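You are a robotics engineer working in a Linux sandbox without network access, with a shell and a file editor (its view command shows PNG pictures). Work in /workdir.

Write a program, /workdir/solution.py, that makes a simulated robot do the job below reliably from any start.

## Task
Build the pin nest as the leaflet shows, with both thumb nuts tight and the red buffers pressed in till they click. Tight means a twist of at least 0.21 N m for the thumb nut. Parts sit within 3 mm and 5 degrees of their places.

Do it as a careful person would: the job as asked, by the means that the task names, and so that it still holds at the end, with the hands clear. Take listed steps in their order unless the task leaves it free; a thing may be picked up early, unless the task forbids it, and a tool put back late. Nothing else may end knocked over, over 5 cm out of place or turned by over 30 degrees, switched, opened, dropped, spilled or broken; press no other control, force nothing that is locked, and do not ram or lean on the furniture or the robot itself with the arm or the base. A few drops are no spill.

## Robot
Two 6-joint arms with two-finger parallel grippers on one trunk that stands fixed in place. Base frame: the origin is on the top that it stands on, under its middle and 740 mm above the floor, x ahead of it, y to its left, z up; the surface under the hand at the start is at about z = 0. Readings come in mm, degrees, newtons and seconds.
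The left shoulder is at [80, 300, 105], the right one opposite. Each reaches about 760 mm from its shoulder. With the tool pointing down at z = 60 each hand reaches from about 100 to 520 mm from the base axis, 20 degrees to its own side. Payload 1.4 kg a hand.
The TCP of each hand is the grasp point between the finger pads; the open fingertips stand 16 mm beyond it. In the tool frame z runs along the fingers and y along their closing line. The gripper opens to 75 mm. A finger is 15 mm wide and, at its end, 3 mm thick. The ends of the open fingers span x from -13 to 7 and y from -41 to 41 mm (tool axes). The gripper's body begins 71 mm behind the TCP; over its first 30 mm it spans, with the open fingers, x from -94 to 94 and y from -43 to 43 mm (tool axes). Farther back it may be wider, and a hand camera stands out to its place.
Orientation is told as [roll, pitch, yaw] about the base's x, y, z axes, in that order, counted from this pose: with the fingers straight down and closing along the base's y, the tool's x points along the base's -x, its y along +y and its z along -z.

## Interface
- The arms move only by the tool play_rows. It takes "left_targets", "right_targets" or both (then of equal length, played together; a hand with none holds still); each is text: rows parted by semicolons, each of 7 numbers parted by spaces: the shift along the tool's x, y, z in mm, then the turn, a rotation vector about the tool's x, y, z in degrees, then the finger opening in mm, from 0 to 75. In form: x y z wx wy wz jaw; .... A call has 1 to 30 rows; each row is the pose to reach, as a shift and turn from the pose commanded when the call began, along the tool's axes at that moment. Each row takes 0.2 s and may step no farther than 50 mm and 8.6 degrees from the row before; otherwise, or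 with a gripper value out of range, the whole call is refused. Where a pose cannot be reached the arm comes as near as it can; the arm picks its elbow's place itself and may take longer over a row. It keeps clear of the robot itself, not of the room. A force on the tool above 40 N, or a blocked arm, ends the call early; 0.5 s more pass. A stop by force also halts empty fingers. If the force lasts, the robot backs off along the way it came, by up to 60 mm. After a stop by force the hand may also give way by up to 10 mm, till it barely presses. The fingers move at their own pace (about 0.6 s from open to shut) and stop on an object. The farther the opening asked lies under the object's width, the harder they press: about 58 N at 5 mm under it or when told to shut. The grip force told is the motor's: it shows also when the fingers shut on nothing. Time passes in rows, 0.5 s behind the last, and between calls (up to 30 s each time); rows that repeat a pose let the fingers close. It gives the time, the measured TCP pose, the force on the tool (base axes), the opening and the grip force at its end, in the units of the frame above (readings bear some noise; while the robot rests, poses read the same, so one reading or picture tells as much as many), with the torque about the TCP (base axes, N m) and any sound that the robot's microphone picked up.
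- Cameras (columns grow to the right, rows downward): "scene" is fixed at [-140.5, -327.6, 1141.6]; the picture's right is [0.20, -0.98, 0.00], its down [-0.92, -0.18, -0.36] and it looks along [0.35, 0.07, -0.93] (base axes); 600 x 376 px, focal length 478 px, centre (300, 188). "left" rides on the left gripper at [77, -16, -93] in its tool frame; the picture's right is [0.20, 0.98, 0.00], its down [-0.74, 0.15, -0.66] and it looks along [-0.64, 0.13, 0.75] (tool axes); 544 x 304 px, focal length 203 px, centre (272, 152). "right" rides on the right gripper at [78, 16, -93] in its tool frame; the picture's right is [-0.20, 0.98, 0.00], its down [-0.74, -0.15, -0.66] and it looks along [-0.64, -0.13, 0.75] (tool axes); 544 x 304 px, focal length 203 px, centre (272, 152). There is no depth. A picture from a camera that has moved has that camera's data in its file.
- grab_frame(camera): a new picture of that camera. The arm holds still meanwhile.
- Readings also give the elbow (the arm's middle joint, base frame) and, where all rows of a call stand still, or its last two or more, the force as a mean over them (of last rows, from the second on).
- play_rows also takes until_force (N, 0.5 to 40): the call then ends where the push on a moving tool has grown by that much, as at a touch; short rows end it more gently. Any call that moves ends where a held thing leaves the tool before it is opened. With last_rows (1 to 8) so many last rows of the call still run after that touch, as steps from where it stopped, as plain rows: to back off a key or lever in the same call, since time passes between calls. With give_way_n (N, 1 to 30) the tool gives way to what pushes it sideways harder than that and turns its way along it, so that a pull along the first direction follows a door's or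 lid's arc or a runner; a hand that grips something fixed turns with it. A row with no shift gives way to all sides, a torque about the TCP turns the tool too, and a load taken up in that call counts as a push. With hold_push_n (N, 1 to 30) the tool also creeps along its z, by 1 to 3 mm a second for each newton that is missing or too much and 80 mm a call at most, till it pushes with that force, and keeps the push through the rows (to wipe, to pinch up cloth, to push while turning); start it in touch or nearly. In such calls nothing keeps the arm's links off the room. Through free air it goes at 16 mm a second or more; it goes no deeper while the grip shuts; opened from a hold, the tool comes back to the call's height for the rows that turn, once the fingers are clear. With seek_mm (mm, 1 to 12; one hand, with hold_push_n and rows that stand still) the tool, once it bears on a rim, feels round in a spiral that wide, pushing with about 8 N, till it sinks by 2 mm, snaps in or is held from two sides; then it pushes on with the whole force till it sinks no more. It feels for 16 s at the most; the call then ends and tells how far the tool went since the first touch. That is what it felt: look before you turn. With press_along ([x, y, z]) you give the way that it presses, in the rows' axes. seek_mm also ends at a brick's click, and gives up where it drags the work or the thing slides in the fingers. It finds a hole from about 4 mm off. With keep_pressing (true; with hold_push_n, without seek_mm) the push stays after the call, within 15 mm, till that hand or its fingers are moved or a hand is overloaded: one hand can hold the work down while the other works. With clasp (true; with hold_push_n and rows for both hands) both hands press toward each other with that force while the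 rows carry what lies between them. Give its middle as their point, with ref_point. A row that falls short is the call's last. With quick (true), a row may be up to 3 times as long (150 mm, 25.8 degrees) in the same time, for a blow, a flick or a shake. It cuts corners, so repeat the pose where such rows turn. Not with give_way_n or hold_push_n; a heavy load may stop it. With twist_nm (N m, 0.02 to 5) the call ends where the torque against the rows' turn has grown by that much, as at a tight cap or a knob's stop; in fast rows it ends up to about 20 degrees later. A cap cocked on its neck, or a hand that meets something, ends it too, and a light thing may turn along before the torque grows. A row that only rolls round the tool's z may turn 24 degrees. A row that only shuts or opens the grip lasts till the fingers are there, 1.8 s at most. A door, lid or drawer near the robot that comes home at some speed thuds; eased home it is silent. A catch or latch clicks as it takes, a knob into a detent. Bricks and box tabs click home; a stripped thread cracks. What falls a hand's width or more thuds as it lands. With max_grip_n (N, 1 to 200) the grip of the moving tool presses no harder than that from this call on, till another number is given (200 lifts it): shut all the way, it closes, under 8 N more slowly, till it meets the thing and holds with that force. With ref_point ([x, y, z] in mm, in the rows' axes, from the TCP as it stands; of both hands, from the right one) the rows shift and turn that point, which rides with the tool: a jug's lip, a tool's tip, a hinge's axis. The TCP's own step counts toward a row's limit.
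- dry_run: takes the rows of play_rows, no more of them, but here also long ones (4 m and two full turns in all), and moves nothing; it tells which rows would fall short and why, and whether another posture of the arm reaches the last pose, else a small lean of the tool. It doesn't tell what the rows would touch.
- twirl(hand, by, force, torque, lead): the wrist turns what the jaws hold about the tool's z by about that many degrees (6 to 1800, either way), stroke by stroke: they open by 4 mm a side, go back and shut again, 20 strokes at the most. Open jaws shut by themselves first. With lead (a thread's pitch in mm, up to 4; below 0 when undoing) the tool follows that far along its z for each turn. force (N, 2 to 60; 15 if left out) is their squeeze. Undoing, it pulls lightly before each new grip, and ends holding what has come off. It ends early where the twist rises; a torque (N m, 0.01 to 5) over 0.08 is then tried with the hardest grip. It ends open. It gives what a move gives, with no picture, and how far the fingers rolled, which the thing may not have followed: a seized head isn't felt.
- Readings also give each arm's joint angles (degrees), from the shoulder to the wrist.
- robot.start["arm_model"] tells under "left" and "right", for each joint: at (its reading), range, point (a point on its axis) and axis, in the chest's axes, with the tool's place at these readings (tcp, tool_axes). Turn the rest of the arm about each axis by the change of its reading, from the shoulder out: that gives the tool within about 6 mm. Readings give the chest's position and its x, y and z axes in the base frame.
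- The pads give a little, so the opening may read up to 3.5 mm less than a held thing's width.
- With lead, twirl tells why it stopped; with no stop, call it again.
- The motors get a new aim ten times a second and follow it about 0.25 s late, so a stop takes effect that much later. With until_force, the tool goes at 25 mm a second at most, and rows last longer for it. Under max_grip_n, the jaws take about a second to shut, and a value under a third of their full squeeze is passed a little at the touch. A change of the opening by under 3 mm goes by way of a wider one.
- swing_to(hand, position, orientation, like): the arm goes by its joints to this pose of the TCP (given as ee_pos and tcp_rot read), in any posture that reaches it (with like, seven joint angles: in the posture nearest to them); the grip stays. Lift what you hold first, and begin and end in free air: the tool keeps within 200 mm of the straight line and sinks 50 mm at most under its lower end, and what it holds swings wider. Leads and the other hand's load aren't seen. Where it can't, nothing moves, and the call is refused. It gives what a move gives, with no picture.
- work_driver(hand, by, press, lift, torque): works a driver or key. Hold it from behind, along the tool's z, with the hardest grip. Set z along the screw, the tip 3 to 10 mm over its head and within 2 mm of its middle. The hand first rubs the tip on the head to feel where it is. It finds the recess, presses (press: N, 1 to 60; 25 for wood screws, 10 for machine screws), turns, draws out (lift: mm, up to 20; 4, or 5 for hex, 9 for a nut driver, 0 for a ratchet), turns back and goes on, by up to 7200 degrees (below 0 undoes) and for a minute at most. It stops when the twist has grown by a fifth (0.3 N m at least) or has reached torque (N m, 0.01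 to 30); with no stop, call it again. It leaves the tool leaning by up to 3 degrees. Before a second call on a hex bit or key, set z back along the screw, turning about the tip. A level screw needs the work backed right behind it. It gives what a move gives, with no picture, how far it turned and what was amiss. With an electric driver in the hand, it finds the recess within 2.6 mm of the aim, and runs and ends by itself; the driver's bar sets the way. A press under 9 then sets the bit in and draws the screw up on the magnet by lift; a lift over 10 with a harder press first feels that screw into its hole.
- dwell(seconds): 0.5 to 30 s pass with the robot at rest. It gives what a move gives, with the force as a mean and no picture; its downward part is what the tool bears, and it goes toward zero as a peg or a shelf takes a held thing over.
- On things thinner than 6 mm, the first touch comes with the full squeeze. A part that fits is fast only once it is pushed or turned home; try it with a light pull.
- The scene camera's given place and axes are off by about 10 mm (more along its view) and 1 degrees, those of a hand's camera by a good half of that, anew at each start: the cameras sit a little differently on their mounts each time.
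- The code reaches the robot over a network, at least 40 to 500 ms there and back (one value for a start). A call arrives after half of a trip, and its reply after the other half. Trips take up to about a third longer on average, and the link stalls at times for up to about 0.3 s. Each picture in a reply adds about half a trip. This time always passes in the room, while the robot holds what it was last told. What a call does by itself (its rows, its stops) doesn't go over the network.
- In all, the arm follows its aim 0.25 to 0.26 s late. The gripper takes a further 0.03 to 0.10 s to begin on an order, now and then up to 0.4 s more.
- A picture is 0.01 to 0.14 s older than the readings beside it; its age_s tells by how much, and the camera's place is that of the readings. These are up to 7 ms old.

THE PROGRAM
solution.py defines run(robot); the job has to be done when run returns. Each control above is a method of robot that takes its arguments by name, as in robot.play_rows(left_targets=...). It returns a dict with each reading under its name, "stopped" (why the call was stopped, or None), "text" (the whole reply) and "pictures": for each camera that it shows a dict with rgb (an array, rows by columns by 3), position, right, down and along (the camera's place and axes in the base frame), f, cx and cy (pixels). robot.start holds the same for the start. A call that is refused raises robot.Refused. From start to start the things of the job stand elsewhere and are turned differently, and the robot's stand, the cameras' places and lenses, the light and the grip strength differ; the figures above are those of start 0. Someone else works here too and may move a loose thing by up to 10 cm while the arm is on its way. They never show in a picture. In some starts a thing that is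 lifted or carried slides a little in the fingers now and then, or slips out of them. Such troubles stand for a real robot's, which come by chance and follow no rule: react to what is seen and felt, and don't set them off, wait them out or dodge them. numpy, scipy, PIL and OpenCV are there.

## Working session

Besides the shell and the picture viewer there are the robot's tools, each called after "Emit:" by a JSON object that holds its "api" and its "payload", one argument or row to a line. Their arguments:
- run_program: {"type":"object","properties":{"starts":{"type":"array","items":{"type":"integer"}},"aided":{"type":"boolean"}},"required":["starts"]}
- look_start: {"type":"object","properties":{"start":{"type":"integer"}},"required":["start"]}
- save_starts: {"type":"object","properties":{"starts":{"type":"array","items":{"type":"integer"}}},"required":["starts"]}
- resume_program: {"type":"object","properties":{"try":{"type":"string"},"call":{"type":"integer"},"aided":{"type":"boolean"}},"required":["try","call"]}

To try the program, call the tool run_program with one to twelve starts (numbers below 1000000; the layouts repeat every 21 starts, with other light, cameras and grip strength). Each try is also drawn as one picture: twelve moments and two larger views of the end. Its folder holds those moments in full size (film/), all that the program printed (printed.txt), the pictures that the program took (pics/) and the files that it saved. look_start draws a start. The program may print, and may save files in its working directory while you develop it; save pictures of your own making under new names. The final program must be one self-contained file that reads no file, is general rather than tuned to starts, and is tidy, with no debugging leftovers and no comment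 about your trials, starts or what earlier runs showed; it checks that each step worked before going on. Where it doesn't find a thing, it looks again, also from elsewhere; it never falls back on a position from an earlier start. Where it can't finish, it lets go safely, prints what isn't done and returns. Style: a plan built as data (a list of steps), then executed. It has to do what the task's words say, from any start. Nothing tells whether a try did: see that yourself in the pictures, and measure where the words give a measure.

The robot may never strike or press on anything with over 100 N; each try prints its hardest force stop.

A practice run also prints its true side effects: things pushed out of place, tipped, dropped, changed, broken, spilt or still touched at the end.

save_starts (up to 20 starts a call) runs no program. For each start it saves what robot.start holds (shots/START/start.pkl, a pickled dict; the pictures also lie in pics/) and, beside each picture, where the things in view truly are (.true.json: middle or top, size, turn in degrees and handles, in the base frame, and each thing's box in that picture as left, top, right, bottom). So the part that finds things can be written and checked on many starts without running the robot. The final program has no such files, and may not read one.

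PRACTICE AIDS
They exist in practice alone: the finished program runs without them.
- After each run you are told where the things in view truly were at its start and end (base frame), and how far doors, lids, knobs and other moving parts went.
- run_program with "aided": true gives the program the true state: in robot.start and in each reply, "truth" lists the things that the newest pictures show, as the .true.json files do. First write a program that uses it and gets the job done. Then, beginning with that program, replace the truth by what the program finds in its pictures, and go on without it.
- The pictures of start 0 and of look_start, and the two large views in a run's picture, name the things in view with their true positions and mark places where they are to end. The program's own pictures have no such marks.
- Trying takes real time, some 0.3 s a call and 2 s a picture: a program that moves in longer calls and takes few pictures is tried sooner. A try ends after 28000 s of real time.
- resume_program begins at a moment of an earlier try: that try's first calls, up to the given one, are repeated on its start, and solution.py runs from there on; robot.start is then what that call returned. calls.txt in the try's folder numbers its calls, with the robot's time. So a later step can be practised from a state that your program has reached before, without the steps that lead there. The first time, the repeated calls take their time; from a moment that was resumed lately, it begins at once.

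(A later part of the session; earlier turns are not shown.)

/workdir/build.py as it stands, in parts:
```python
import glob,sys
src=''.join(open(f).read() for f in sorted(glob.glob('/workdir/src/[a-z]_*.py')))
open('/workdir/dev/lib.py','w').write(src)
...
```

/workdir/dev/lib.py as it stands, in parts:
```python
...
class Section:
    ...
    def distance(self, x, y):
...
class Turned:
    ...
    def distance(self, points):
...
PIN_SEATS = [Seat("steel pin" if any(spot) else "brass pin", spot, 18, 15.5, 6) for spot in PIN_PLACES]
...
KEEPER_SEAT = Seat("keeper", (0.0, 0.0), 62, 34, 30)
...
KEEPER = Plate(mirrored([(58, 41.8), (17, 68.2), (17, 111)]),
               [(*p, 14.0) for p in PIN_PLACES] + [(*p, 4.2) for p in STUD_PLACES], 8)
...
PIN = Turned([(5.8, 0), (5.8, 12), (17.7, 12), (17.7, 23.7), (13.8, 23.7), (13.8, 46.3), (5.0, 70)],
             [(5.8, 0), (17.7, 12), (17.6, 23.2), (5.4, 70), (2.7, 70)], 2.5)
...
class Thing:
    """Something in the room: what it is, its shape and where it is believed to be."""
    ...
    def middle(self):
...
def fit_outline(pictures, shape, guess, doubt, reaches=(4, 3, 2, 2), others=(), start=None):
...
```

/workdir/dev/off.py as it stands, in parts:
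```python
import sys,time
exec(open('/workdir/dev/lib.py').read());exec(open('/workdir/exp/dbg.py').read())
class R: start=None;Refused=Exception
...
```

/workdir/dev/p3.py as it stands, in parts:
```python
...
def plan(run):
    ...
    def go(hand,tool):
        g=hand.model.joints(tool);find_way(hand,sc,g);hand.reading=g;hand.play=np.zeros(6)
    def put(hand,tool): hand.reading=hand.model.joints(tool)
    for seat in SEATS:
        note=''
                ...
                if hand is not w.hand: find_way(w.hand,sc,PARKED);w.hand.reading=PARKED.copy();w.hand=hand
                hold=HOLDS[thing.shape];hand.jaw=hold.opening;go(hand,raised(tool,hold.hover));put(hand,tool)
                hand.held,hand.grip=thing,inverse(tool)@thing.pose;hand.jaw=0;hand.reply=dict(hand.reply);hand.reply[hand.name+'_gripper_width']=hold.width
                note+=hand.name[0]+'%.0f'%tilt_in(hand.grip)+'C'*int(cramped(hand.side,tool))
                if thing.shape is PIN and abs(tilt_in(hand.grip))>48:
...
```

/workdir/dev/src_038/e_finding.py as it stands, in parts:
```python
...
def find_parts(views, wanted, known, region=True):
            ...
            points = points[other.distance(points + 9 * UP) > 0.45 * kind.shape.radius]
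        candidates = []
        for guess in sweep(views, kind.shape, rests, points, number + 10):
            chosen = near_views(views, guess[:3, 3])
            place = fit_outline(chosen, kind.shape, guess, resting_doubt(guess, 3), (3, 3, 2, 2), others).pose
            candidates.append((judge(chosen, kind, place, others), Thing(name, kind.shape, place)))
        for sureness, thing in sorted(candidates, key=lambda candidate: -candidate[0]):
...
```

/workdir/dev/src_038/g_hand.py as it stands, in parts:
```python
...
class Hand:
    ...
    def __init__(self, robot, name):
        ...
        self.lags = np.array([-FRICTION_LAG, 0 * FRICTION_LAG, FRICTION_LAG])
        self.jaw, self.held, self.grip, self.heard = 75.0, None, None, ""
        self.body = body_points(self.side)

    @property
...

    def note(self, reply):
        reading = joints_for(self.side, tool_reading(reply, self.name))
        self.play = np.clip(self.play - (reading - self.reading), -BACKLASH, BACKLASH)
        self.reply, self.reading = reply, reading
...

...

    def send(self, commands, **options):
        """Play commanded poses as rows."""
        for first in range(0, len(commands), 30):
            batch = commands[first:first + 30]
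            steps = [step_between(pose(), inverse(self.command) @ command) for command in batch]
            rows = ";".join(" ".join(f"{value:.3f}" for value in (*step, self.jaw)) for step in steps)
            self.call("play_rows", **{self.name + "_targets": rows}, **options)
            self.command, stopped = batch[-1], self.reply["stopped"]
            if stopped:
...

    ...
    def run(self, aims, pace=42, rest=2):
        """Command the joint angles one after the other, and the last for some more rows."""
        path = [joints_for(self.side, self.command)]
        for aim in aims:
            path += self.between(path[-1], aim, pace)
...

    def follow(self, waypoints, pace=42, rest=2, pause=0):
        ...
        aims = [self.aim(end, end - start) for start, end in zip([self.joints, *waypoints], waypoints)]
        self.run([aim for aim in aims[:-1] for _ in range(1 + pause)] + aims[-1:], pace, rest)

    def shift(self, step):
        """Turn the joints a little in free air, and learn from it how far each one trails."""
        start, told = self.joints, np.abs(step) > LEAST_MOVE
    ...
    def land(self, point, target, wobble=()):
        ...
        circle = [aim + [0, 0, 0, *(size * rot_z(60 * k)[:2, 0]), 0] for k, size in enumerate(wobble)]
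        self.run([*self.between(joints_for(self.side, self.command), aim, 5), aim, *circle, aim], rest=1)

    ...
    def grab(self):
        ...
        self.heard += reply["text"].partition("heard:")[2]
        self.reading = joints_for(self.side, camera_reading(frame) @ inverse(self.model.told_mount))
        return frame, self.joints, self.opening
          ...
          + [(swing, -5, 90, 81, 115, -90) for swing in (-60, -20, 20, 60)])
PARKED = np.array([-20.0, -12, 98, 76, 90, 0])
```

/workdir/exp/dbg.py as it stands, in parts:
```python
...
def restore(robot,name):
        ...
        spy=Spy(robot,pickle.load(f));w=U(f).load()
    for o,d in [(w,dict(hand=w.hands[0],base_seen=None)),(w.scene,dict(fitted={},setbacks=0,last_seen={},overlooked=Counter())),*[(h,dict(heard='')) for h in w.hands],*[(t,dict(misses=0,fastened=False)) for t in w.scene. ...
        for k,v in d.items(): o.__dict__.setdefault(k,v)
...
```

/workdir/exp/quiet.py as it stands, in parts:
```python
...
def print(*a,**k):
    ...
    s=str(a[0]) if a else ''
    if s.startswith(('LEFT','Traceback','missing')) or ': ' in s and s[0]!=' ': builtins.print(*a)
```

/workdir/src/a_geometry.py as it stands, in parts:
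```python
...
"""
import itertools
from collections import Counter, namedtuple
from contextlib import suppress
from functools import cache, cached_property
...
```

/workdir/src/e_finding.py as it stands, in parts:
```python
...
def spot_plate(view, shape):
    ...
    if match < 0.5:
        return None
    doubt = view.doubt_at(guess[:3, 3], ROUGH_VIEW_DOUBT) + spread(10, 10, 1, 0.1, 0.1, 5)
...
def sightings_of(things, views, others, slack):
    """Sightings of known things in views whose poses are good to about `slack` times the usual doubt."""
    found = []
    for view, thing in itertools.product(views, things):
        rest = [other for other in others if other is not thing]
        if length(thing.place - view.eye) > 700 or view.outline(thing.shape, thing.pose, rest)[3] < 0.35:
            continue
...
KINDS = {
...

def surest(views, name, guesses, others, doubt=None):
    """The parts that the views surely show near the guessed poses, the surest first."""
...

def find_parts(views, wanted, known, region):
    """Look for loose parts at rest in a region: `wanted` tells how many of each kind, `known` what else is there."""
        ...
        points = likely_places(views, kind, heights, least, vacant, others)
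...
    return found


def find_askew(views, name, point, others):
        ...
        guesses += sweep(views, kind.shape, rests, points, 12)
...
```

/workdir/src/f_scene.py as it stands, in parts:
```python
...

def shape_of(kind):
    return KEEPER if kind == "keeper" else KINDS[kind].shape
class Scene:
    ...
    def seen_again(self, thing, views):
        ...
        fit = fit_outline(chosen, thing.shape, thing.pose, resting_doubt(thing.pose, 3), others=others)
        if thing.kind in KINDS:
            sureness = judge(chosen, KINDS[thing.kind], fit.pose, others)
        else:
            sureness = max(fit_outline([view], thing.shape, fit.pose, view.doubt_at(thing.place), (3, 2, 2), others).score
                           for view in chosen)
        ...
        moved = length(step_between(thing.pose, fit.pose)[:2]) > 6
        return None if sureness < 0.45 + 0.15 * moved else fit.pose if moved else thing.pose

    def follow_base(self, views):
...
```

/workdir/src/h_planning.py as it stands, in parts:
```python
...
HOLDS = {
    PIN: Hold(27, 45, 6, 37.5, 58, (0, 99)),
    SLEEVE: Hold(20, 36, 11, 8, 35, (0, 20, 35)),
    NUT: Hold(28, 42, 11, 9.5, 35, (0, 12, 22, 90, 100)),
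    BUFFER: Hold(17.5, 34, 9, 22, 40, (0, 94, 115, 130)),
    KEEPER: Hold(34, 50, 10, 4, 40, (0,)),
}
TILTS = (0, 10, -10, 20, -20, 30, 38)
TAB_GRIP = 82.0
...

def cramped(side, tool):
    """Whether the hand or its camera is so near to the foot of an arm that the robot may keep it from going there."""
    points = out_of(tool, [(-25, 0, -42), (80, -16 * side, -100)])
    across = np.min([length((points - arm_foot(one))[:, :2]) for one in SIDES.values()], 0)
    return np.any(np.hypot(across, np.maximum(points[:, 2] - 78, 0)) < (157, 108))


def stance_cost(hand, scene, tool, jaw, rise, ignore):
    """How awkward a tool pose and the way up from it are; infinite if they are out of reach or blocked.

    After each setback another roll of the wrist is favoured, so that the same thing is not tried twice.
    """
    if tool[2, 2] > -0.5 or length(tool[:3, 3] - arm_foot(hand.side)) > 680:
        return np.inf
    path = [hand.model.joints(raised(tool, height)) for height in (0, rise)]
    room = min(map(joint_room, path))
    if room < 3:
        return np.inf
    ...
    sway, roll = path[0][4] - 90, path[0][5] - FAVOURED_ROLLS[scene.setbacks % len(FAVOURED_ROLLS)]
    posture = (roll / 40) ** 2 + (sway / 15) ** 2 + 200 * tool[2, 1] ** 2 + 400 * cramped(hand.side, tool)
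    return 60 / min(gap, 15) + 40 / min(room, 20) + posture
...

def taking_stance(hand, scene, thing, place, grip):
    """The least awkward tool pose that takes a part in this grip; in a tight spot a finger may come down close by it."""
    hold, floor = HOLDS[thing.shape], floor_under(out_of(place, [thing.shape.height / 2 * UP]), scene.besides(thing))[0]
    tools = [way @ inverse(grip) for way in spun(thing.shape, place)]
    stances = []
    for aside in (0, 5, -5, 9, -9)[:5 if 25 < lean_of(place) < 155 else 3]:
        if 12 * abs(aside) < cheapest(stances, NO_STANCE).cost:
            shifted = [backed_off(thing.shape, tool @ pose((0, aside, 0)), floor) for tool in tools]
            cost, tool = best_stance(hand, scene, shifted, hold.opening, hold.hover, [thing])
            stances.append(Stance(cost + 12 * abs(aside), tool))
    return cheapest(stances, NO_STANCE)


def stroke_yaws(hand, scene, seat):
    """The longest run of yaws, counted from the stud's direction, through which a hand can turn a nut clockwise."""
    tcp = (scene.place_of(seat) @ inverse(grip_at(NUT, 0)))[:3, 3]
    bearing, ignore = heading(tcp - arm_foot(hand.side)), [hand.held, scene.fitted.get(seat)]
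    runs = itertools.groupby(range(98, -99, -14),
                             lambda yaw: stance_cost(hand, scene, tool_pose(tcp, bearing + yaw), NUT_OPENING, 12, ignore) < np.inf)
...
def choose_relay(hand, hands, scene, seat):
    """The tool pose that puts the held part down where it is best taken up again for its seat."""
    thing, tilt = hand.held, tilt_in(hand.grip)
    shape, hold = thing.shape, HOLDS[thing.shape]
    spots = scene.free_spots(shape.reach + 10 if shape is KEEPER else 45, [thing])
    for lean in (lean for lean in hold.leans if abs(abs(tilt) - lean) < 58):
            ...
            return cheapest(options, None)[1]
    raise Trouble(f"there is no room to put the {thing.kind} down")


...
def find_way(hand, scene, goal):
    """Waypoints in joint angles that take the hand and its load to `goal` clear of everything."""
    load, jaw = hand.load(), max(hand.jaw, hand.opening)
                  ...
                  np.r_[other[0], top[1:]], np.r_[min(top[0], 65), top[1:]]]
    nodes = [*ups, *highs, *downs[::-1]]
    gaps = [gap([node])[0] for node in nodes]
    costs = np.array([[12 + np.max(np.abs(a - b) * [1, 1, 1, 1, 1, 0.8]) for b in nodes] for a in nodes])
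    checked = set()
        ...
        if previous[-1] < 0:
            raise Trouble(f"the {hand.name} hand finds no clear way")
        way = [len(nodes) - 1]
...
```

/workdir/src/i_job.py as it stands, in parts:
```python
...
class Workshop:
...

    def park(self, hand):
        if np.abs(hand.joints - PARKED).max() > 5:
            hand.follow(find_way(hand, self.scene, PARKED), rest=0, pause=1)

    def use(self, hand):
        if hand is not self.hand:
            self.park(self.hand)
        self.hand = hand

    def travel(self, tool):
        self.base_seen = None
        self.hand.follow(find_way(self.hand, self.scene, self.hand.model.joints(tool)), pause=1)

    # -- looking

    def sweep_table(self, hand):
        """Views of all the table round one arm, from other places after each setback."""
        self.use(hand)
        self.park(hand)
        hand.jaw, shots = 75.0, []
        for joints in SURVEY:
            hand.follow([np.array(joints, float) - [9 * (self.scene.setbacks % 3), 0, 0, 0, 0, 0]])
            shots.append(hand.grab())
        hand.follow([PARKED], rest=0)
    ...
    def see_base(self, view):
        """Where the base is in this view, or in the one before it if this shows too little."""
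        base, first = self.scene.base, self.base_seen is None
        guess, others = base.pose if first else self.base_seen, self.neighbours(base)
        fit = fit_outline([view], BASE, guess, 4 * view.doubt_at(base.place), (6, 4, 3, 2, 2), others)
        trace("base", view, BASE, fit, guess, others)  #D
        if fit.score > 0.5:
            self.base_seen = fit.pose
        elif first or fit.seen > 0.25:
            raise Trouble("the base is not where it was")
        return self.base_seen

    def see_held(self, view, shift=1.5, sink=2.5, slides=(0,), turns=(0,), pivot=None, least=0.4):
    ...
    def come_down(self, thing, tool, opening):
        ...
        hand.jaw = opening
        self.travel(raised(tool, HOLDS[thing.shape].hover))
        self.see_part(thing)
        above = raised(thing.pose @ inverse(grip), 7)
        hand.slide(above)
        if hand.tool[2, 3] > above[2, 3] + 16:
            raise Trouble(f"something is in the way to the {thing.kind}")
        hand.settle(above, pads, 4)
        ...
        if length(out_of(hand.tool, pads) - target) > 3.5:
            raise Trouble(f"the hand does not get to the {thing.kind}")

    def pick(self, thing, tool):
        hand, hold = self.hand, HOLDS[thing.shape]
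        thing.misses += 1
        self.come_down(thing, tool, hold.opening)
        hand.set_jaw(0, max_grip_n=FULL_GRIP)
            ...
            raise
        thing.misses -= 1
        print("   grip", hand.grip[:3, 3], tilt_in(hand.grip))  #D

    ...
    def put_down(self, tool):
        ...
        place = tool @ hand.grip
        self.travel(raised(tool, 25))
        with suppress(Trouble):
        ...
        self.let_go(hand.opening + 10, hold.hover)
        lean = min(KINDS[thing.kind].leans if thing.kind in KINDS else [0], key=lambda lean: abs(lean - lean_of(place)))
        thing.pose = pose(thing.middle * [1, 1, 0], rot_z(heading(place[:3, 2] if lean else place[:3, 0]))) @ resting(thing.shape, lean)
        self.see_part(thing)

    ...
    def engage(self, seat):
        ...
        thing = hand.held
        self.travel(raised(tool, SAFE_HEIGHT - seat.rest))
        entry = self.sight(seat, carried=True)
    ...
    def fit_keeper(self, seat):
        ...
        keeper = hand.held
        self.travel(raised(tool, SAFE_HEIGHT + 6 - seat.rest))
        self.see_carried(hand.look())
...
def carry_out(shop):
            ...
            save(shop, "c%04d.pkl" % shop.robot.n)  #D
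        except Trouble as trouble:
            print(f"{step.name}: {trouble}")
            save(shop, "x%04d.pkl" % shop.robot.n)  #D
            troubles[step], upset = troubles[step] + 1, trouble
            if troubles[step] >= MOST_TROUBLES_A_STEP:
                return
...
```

View /workdir/v/a.png

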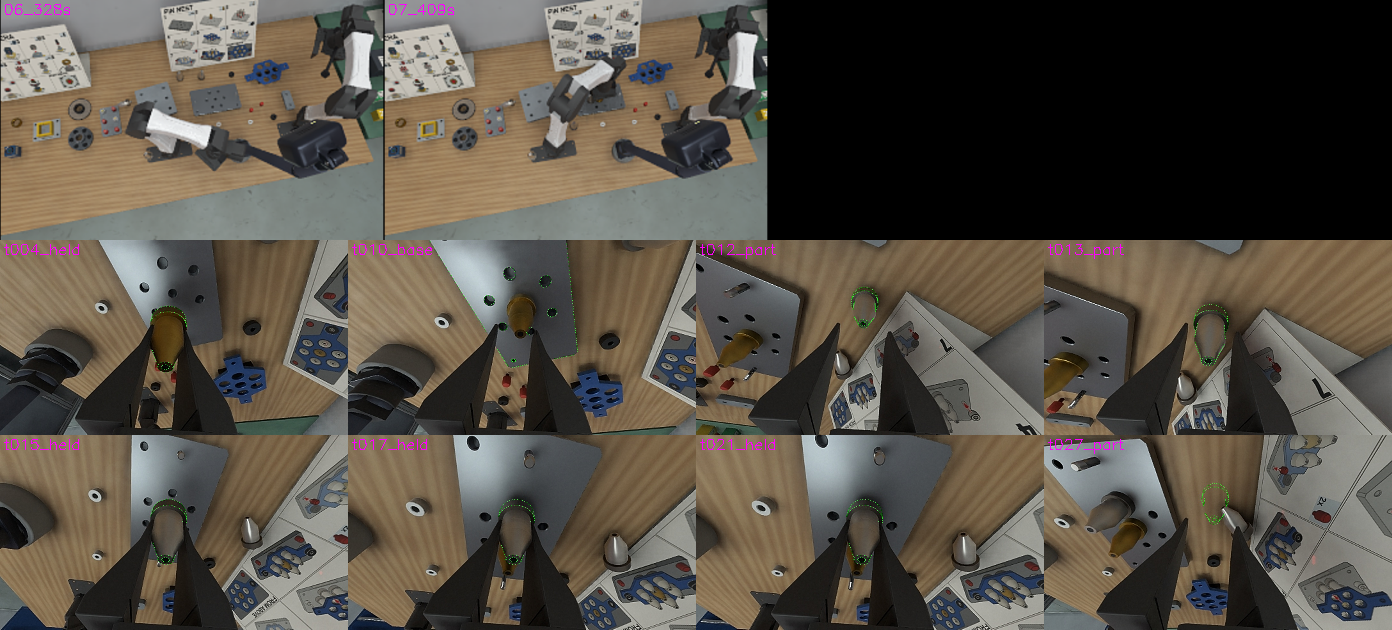

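```bash
cd /workdir && cat > dev/ed.py <<'E'
def sub(p,a,b):
    p='/workdir/src/'+p if '/' not in p else p
    s=open(p).read();assert s.count(a)==1,(p,a,s.count(a));open(p,'w').write(s.replace(a,b))
def span(p,a,b,new):
    p='/workdir/src/'+p;s=open(p).read();i=s.index(a);j=s.index(b,i) if b else len(s);open(p,'w').write(s[:i]+new+s[j:])
E,F,G,H,I='e_finding.py','f_scene.py','g_hand.py','h_planning.py','i_job.py'
E
python3 - <<'E'
exec(open('/workdir/dev/ed.py').read())
# --- finding
span(E,"def surest(","def find_parts(",'''def judged(views, name, guesses, others, doubt=None):
    """The part that best fits the views near each guessed pose, after how surely they show it."""
    kind, candidates = KINDS[name], []
    for guess in guesses:
        chosen = near_views(views, guess[:3, 3])
        place = guess if doubt is None else fit_outline(chosen, kind.shape, guess, doubt, (6, 5, 4), others).pose
        place = fit_outline(chosen, kind.shape, place, resting_doubt(place, 3), (3, 3, 2, 2), others).pose
        candidates.append((judge(chosen, kind, place, others), Thing(name, kind.shape, place)))
    print("   sure of", name, sorted((round(c[0], 2), c[1].middle.round().tolist(), round(lean_of(c[1].pose))) for c in candidates)[::-1][:7])  #D
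    return candidates


def surest(candidates, wanted, known, margin=0.0):
    """The surest of the candidates that have room beside each other, no more of each kind than are wanted."""
    found = []
    for sureness, thing in sorted(candidates, key=lambda candidate: -candidate[0]):
        needed = wanted[thing.kind] > sum(other.kind == thing.kind for other in found)
        if needed and sureness > (0.49 if thing.shape is PIN else 0.55) + margin:
            skin = out_of(thing.pose, thing.shape.skin)
            if skin[:, 2].min() > -8 and all(other.distance(skin).min() > -6 and other.distance(thing.middle) > 2 for other in known + found):
                found.append(thing)
    return found


''')
sub(E,"""    found = []
    for turn, (name, kind) in itertools.product(range(3), KINDS.items()):
        number = wanted[name] - sum(thing.kind == name for thing in found)
""","""    candidates = []
    for turn, (name, kind) in itertools.product(range(3), KINDS.items()):
        found = surest(candidates, wanted, known, 0.14)
        number = wanted[name] - sum(thing.kind == name for thing in found)
""")
sub(E,"""        found += surest(views, name, sweep(views, kind.shape, rests, points, number + 10), others)[:number]
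    return found
""","""        candidates += judged(views, name, sweep(views, kind.shape, rests, points, number + 10), others)
    return surest(candidates, wanted, known)
""")
sub(E,"    return surest(views, name, guesses, others, spread(5, 5, 6, 12, 12, 12))","    return surest(judged(views, name, guesses, others, spread(5, 5, 6, 12, 12, 12)), {name: 3}, others, 0.04)")
sub(F,"""        return None if sureness < 0.45 + 0.15 * moved else fit.pose if moved else thing.pose
""","""        easily_tipped = thing in self.loose("sleeve", "nut", "buffer")
        return None if sureness < 0.45 + 0.15 * (moved or easily_tipped) else fit.pose if moved else thing.pose
""")
sub(F,'''def shape_of(kind):''','''class Barred(Trouble):
    """The robot would not let a hand go where it was planned to; nothing has moved."""


def shape_of(kind):''')
# --- hand
sub(G,"""        self.jaw, self.held, self.grip, self.heard = 75.0, None, None, ""
""","""        self.jaw, self.held, self.grip, self.heard = 75.0, None, None, ""
        self.source, self.stance, self.barred = None, self.command, []
""")
sub(G,"""    def note(self, reply):
        reading = joints_for(self.side, tool_reading(reply, self.name))
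""",'''    def solved(self, tool, near, slack=2):
        """Joint angles for a pose, or the rough ones given if the arm is not in its usual posture."""
        joints = joints_for(self.side, tool)
        return joints if np.all(np.abs(joints - near) < slack) else near

    def note(self, reply):
        reading = self.solved(tool_reading(reply, self.name), np.delete(reply[self.name + "_joint angles"], 2))
''')
sub(G,"""    def send(self, commands, **options):
        \"\"\"Play commanded poses as rows.\"\"\"
        for first in range(0, len(commands), 30):
            batch = commands[first:first + 30]
            steps = [step_between(pose(), inverse(self.command) @ command) for command in batch]
            rows = ";".join(" ".join(f"{value:.3f}" for value in (*step, self.jaw)) for step in steps)
            self.call("play_rows", **{self.name + "_targets": rows}, **options)
""",'''    def rows(self, commands):
        steps = [step_between(pose(), inverse(self.command) @ command) for command in commands]
        return {self.name + "_targets": ";".join(" ".join(f"{value:.3f}" for value in (*step, self.jaw)) for step in steps)}

    def may_follow(self, waypoints, goal):
        """Whether the robot, which keeps clear of itself, would let the hand get to the end of a way and on to a goal."""
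        path = [joints for start, end in zip([self.joints, *waypoints], waypoints)
                for joints in np.linspace(start, end, int(np.abs(end - start).max() / 18) + 2)[1:]]
        path = [*path[::-(len(path) // 29 + 1)][::-1], goal]
        try:
            text = self.robot.dry_run(**self.rows([tool_at(self.side, joints) for joints in path]))["text"]
        except self.robot.Refused:
            return True
        short = [int(row) for row in re.findall(r"\\d+", text.partition("fall short:")[2].partition("(")[0])]
        print("   dry run", len(path), text[:150]) if short else None  #D
        return max(short, default=-1) < len(path) - 1

    def give_up_stance(self, text):
        """The trouble of a stance that has proved to be blocked; it is not tried again."""
        self.barred.append(self.stance)
        self.take_over()
        return Trouble(text)

    def send(self, commands, **options):
        """Play commanded poses as rows."""
        for first in range(0, len(commands), 30):
            batch = commands[first:first + 30]
            self.call("play_rows", **self.rows(batch), **options)
''')
sub(G,"        path = [joints_for(self.side, self.command)]\n","        path = [self.solved(self.command, self.reading, 45)]\n")
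sub(G,"self.run([*self.between(joints_for(self.side, self.command), aim, 5), aim","self.run([*self.between(self.solved(self.command, self.reading, 45), aim, 5), aim")
sub(G,"""        self.run([aim for aim in aims[:-1] for _ in range(1 + pause)] + aims[-1:], pace, rest)
""","""        self.run([aim for aim in aims[:-1] for _ in range(1 + pause)] + aims[-1:], pace, rest)
        if rest and length(step_between(self.tool, self.model.tool(waypoints[-1]))[:3]) > 30:
            raise self.give_up_stance(f"something holds the {self.name} hand back")
""")
sub(G,"self.reading = joints_for(self.side, camera_reading(frame) @ inverse(self.model.told_mount))","self.reading = self.solved(camera_reading(frame) @ inverse(self.model.told_mount), self.reading, 20)")
sub(G,"PARKED = np.array([-20.0,","PARKED = np.array([-60.0,")
sub('a_geometry.py',"import itertools\n","import itertools\nimport re\n")
# --- planning
sub(H,"PIN: Hold(27, 45,","PIN: Hold(27, 49,");sub(H,"SLEEVE: Hold(20, 36,","SLEEVE: Hold(20, 40,");sub(H,"BUFFER: Hold(17.5, 34,","BUFFER: Hold(17.5, 42,")
sub(H,"KEEPER: Hold(34, 50, 10, 4, 40, (0,)),","KEEPER: Hold(34, 50, 10, 4, 40, ()),")
sub(H,"TILTS = (0, 10, -10, 20, -20, 30, 38)","TILTS = (0, 10, -10, 20, -20, 30, 38, -28, -36)")
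span(H,"def cramped(","def stance_cost(",'''def cramped(side, tool):
    """How far the hand or its camera comes into the space round the foot of an arm that the robot may keep it out of."""
    points = out_of(tool, [(-25, 0, -42), (80, -16 * side, -100)])
    across = np.min([length((points - arm_foot(one))[:, :2]) for one in SIDES.values()], 0)
    return np.sum(np.maximum((152, 112) - np.hypot(across, np.maximum(points[:, 2] - 78, 0)), 0))


def headroom(hand, tool, height):
    """As much of this height over a tool pose as is within the arm's reach."""
    heights = height * np.array([1, 0.85, 0.7, 0.55, 0.4, 0.3])
    return next((height for height in heights if joint_room(hand.model.joints(raised(tool, height))) >= 3), 0)


''')
sub(H,"""        return np.inf
    path = [hand.model.joints""","""        return np.inf
    if any(np.abs((tool - other) * [55, 55, 55, 1]).max() < 12 for other in hand.barred):
        return np.inf
    path = [hand.model.joints""")
sub(H,"+ 400 * cramped(hand.side, tool)","+ 6 * cramped(hand.side, tool)")
span(H,"def taking_stance(","def stroke_yaws(",'''def taking_stance(hand, scene, thing, place, grip):
    """The least awkward tool pose that takes a part in this grip.

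    In a tight spot a finger may come down close by it, or the hand may come in low.
    """
    hold, floor = HOLDS[thing.shape], floor_under(out_of(place, [thing.shape.height / 2 * UP]), scene.besides(thing))[0]
    tools = [way @ inverse(grip) for way in spun(thing.shape, place)]
    asides = (0, 5, -5, 9, -9)[:5 if 25 < lean_of(place) < 155 else 3]
    best = NO_STANCE
    for effort, aside, rise in [*[(12 * abs(aside), aside, hold.hover) for aside in asides], (130, 0, 0.3 * hold.hover)]:
        if effort < best.cost:
            shifted = [backed_off(thing.shape, tool @ pose((0, aside, 0)), floor) for tool in tools]
            cost, tool = best_stance(hand, scene, shifted, hold.opening, rise, [thing])
            best = cheapest([best, Stance(cost + effort, tool)], NO_STANCE)
    return best


''')
sub(H,'''    """The tool pose that puts the held part down where it is best taken up again for its seat."""''','''    """The tool pose that puts the held part down where it is best taken up again for its seat, or else where it came from."""''')
sub(H,"scene.free_spots(shape.reach + 10 if shape is KEEPER else 45, [thing])","scene.free_spots(45, [thing])")
sub(H,"""    raise Trouble(f"there is no room to put the {thing.kind} down")
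""","""    rests = [raised(rest.pose, KEEPER_REST) for rest in scene.named("plate rest") if shape is KEEPER]
    tools = [raised(place @ inverse(hand.grip), 1.5) for home in [*rests, hand.source] for place in spun(shape, home)]
    tool = best_stance(hand, scene, tools, hold.width + 9, 25, [thing]).tool
    if tool is None:
        raise Trouble(f"there is no room to put the {thing.kind} down")
    return raised(tool, -1.5)
""")
sub(H,"""    nodes = [*ups, *highs, *downs[::-1]]
""","""    bent = [hand.model.joints(raised(hand.model.tool(top), 50)).clip(JOINT_MIN + 3, JOINT_MAX - 3) for top in (ups[-1], downs[-1])]
    nodes = [*ups, *highs, *[joints for joints in bent if joint_room(joints) > 0], *downs[::-1]]
""")
sub(H,"    gaps = [gap([node])[0] for node in nodes]\n","    gaps = [gap([node])[0] for node in (hand.joints, goal)]\n")
sub(H,"""            raise Trouble(f"the {hand.name} hand finds no clear way")""","""            return None""")
sub(H,'''that take the hand and its load to `goal` clear of everything."""''','''that take the hand and its load to `goal` clear of everything, or None."""''')
# --- job
span(I,"    def park(","    # -- looking",'''    def park(self, hand):
        if np.abs(hand.joints - PARKED).max() > 5:
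            way = find_way(hand, self.scene, PARKED)
            if way is None:
                raise Trouble(f"the {hand.name} hand finds no clear way back")
            hand.follow(way, rest=0, pause=1)

    def use(self, hand):
        if hand is not self.hand:
            self.park(self.hand)
        self.hand = hand

    def travel(self, tool, rise=0):
        """Go to this high over a tool pose, if there is a clear way and the robot would let the hand come down to it."""
        hand = self.hand
        way = find_way(hand, self.scene, hand.model.joints(raised(tool, rise)))
        if way is None or not hand.may_follow(way, hand.model.joints(tool)):
            hand.barred.append(tool)
            raise Barred(f"the {hand.name} hand cannot get there that way")
        hand.stance, self.base_seen = tool, None
        hand.follow(way, pause=1)

''')
sub(I,'''        """Where the base is in this view, or in the one before it if this shows too little."""
        base, first = self.scene.base, self.base_seen is None
        guess, others = base.pose if first else self.base_seen, self.neighbours(base)
''','''        """Where the base is in this view, or where it was last seen if this shows too little of it."""
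        base = self.scene.base
        guess, others = base.pose if self.base_seen is None else self.base_seen, self.neighbours(base)
''')
sub(I,"""        if fit.score > 0.5:
            self.base_seen = fit.pose
        elif first or fit.seen > 0.25:
            raise Trouble("the base is not where it was")
        return self.base_seen
""","""        if fit.score <= 0.5 and fit.seen > 0.25:
            raise Trouble("the base is not where it was")
        self.base_seen = fit.pose if fit.score > 0.5 else guess
        return self.base_seen
""")
sub(I,"""        self.travel(raised(tool, HOLDS[thing.shape].hover))
        self.see_part(thing)
""","""        self.travel(tool, headroom(hand, tool, HOLDS[thing.shape].hover))
        thing.misses += 1
        self.see_part(thing)
""")
sub(I,"""        thing.misses += 1
        self.come_down(thing, tool, hold.opening)""","""        self.come_down(thing, tool, hold.opening)""")
sub(I,"""raise Trouble(f"something is in the way to the {thing.kind}")""","""raise hand.give_up_stance(f"something is in the way to the {thing.kind}")""")
sub(I,"""raise Trouble(f"the hand does not get to the {thing.kind}")""","""raise hand.give_up_stance(f"the hand does not get to the {thing.kind}")""")
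sub(I,"        thing.misses -= 1\n","        hand.source, thing.misses = thing.pose, thing.misses - 1\n")
sub(I,"self.travel(raised(tool, 25))","self.travel(tool, 25)")
sub(I,"self.travel(raised(tool, SAFE_HEIGHT - seat.rest))","self.travel(tool, SAFE_HEIGHT - seat.rest)")
sub(I,"self.travel(raised(tool, SAFE_HEIGHT + 6 - seat.rest))","self.travel(tool, headroom(hand, tool, SAFE_HEIGHT + 6 - seat.rest))")
sub(I,"""        lean = min(KINDS[thing.kind].leans if thing.kind in KINDS else [0], key=lambda lean: abs(lean - lean_of(place)))
        thing.pose = pose(thing.middle * [1, 1, 0], rot_z(heading(place[:3, 2] if lean else place[:3, 0]))) @ resting(thing.shape, lean)
""","""        if thing.kind in KINDS:
            lean = min(KINDS[thing.kind].leans, key=lambda lean: abs(lean - lean_of(place)))
            thing.pose = pose(thing.middle * [1, 1, 0], rot_z(heading(place[:3, 2]))) @ resting(thing.shape, lean)
""")
sub(I,"""            troubles[step], upset = troubles[step] + 1, trouble
""","""            barred = isinstance(trouble, Barred)
            troubles[step], upset = troubles[step] + (0.05 if barred else 1), upset if barred else trouble
""")
sub(I,"""    except Trouble as trouble:
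        print(trouble)
""","""    except Exception as error:
        print(f"The work is broken off: {error!r}")
""")
sub('/workdir/exp/dbg.py',"dict(heard='')","dict(heard='',source=None,stance=h.command,barred=[])")
sub('/workdir/exp/quiet.py',"s[0]!=' '","s[0]!=' ' and 'that way' not in s")
sub('/workdir/dev/p3.py',"g=hand.model.joints(tool);find_way(hand,sc,g);","g=hand.model.joints(tool)\n        if find_way(hand,sc,g) is None: raise Trouble('no way')\n        ")
sub('/workdir/dev/p3.py',"go(hand,raised(tool,hold.hover));put","go(hand,raised(tool,headroom(hand,tool,hold.hover)));put")
sub('/workdir/dev/p3.py',"'C'*int(cramped(hand.side,tool))","'C'*int(cramped(hand.side,tool)>0);hand.source=hand.held.pose")
E
python3 build.py; cat > dev/w4.py <<'E'
exec(open('/workdir/dev/off.py').read())
w=get('039_start117/x0346.pkl');sc=w.scene
for t in sc.loose('steel pin'):
    sc2=[o for o in sc.loose('steel pin') if o is not t]
    for o in sc2: o.kind='x'
    t0=time.time()
    try:
        h,th,tool=choose_part(w.hands,sc,PIN_SEATS[5]);hr=headroom(h,tool,58);print(h.model.joints(tool),cramped(h.side,tool),hr);h.reading=PARKED.copy();h.jaw=49
        print(np.array(find_way(h,sc,h.model.joints(raised(tool,hr)))),time.time()-t0)
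    except Trouble as e: print(e)
    for o in sc2: o.kind='steel pin'
w=get('039_start115/x0345.pkl');print(choose_relay(w.hand,w.hands,w.scene,KEEPER_SEAT)[:3,3] if not setattr(w.hand,'source',w.hand.held.pose) else 0)
E
export OMP_NUM_THREADS=1; python3 dev/w4.py & python3 dev/s1.py 036_start75 036_start78 035_start73 | cut -c1-200; wait
```

```text
   chose 185.0943773960231 left [151.19 289.62  36.7 ] lean 0.23978008574900236 tilt -28.000000000000004 spin -0.15568228141484694
[  4.26   0.56 134.65  69.63  89.02   4.07] 15.70830377626524 58.0
[[  4.14  -5.37 125.7   84.49  89.08   3.96]] 2.2011959552764893
   chose 212.74449978556595 left [ 45.28 390.6   56.35] lean 0.21772787076941993 tilt -10.0 spin -0.058435229412982626
[-111.66  -19.78  136.26   69.7    90.62    8.87] 26.4469987933702 58.0
[[-111.38  -21.52  124.05   83.64   90.57    9.14]] 1.6422233581542969
[ 368.2  -451.39   28.52]
Traceback (most recent call last):
  File "<string>", line 1235, in call
  File "<string>", line 1228, in note
  File "<string>", line 180, in tool_reading
KeyError: 'left_tcp_rot'

The above exception was the direct cause of the following exception:

Traceback (most recent call last):
  File "/workdir/dev/s1.py", line 35, in <module>
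    t=time.time();w,views,truth=survey(run);report(run,w,views,truth);w.robot.n=52;save(w,'/workdir/runs/%s/s0.pkl'%run)
                                ~~~~~~^^^^^
  File "/workdir/dev/s1.py", line 16, in survey
    try: w.look_round()
         ~~~~~~~~~~~~^^
  File "<string>", line 1813, in look_round
  File "<string>", line 1800, in sweep_table
  File "<string>", line 1319, in follow
  File "<string>", line 1314, in run
  File "<string>", line 1266, in send
  File "<string>", line 1237, in call
Trouble: the robot refused a move: 'left_tcp_rot'
```

```bash
cd /workdir; ls; wc -l src/*.py; ls runs | tail -20; cat build.py; cat exp/dbg.py exp/quiet.py exp/e6.py
```

```text
build.py
dev
exp
pics
runs
shots
solution.py
src
start0
v
   186 src/a_geometry.py
   170 src/b_shapes.py
   170 src/c_vision.py
   124 src/d_calibration.py
   308 src/e_finding.py
   195 src/f_scene.py
   293 src/g_hand.py
   282 src/h_planning.py
   568 src/i_job.py
  2296 total
036_start75
036_start76
036_start77
036_start78
036_start80
036_start81
036_start82
036_start83
037_start94
037_start96
037_start98
037_start99
038_start111
039_start115
039_start117
039_start120
039_start127
039_start128
039_start129
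040_start16
import glob,sys
src=''.join(open(f).read() for f in sorted(glob.glob('/workdir/src/[a-z]_*.py')))
open('/workdir/dev/lib.py','w').write(src)
if sys.argv[1:]==['final']:
    open('/workdir/solution.py','w').write(''.join(l for l in src.splitlines(True) if not l.rstrip().endswith('#D')))
elif len(sys.argv)>1:
    open('/workdir/solution.py','w').write(src+''.join('\n\n'+open(f).read() for f in sys.argv[1:]))
import pickle,time,os,io,sys,traceback
np.set_printoptions(precision=2,suppress=True,linewidth=190)
TRACE=[0];T0=time.time()
def clock(): return 'real %.0f'%(time.time()-T0)
def trace(tag,view,shape,fit,guess,others):
    TRACE[0]+=1
    print('   #%d %s score %.2f seen %.2f moved'%(TRACE[0],tag,fit.score,fit.seen),step_between(guess,fit.pose))
    im=cv2.resize(np.ascontiguousarray(view.rgb[...,::-1]),None,fx=2,fy=2,interpolation=cv2.INTER_CUBIC)
    for u in view.outline(shape,fit.pose,others)[1]: cv2.circle(im,tuple(np.round(u*2+.5).astype(int).tolist()),1,(0,255,0),-1)
    cv2.imwrite('t%03d_%s.jpg'%(TRACE[0],tag),im)
class Spy:
    def __init__(s,robot,n=0): s.r,s.n,s.start,s.Refused,s.truth,s.log=robot,n,robot.start,robot.Refused,None,[]
    def __getattr__(s,name):
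        f=getattr(s.r,name)
        def g(**k):
            r=f(**k);s.n+=1;s.last=r
            if name=='grab_frame': s.truth=r.get('truth');s.log=s.log[-2:]+[s.truth or []]
            if 'heard' in r['text']: print('   HEARD',r['text'].partition('heard:')[2].strip(),'call',s.n)
            return r
        return g
NAMES={'brass pin':'brass datum','steel pin':'steel nest','sleeve':'sleeve','nut':'thumb nut','buffer':'push-in buffer','keeper':'keeper plate'}
def truths(w): return {(t['name'],*t['centre']):t for l in w.robot.log for t in l}.values()
def compare(w):
    for kind,name in NAMES.items():
        for t in truths(w):
            if name in t['name']:
                ours=min(w.scene.named(kind),key=lambda o:length(o.middle-t['centre']),default=None)
                d=999 if ours is None else length(ours.middle-t['centre'])
                if d>9 or t['tilt']>5: print('   truth',kind,t['centre'],'tilt',t['tilt'],'ours',None if ours is None else (ours.middle.round(),round(lean_of(ours.pose))))
def shapes(): return {k:v for k,v in globals().items() if isinstance(v,(Turned,Plate))}
def save(w,name):
    ids={id(v):k for k,v in shapes().items()};ids[id(w.robot)]='robot'
    class P(pickle.Pickler):
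        def persistent_id(s,o):
            if isinstance(o,View): return ('view',id(o),o.model,o.joints,o.error,o.camera)
            if isinstance(o,Sighting): return ('tuple','Sighting',*o)
            if isinstance(o,type) and o.__name__ in globals() and globals()[o.__name__] is o: return ('class',o.__name__)
            return ids.get(id(o))
    with open(name,'wb') as f: pickle.dump(w.robot.n,f);P(f).dump(w)
class SeatShim:
    def __new__(c,kind,spot,*r): return next(s for s in SEATS if s.kind==kind and np.allclose(s.spot,spot))
def restore(robot,name):
    views={}
    class U(pickle.Unpickler):
        def persistent_load(s,k):
            if k=='robot': return spy
            if isinstance(k,str): return globals()[k]
            if k[0]=='class': return SeatShim if k[1]=='Seat' else globals()[k[1]]
            if k[0]=='tuple': return globals()[k[1]](*k[2:])
            if k[1] not in views:
                v=views[k[1]]=View.__new__(View);v.model,v.joints,v.error,v.camera=k[2:]
            return views[k[1]]
    with open(name if name[0]=='/' else '/workdir/runs/'+name,'rb') as f:
        spy=Spy(robot,pickle.load(f));w=U(f).load()
    for o,d in [(w,dict(hand=w.hands[0],base_seen=None)),(w.scene,dict(fitted={},setbacks=0,last_seen={},overlooked=Counter())),*[(h,dict(heard='',source=None,stance=h.command,barred=[])) for h in w.hands],*[(t,dict(misses=0,fastened=False)) for t in w.scene.things]]:
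        for k,v in d.items(): o.__dict__.setdefault(k,v)
    return w
def dump(tag,w,views,point):
    n='d%04d_%s'%(w.robot.n,tag);save(w,n+'.pkl')
    with open(n+'.views','wb') as f: pickle.dump((point,[(v.rgb,v.focal,v.model.side,v.joints,v.camera,v.free) for v in views],list(truths(w))),f)
def finish(w):
    try: carry_out(w)
    except Exception: print(traceback.format_exc());save(w,'crash.pkl');return
    left=pending(w.scene);w.withdraw(left[0].seat if left else None);print('LEFT',[s.name for s in left],clock())
def begin(robot):
    w=Workshop(Spy(robot));w.look_round();save(w,'s0.pkl')
    for t in w.scene.things[5:]: print(t.kind,t.middle.round(),round(lean_of(t.pose)),end='; ')
    print('missing',dict(w.scene.missing()));return w
import builtins
LOG=open('log.txt','a')
def print(*a,**k):
    builtins.print(*a,**k,file=LOG,flush=True)
    s=str(a[0]) if a else ''
    if s.startswith(('LEFT','Traceback','missing')) or ': ' in s and s[0]!=' ' and 'that way' not in s: builtins.print(*a)
def run(robot): finish(begin(robot))
```

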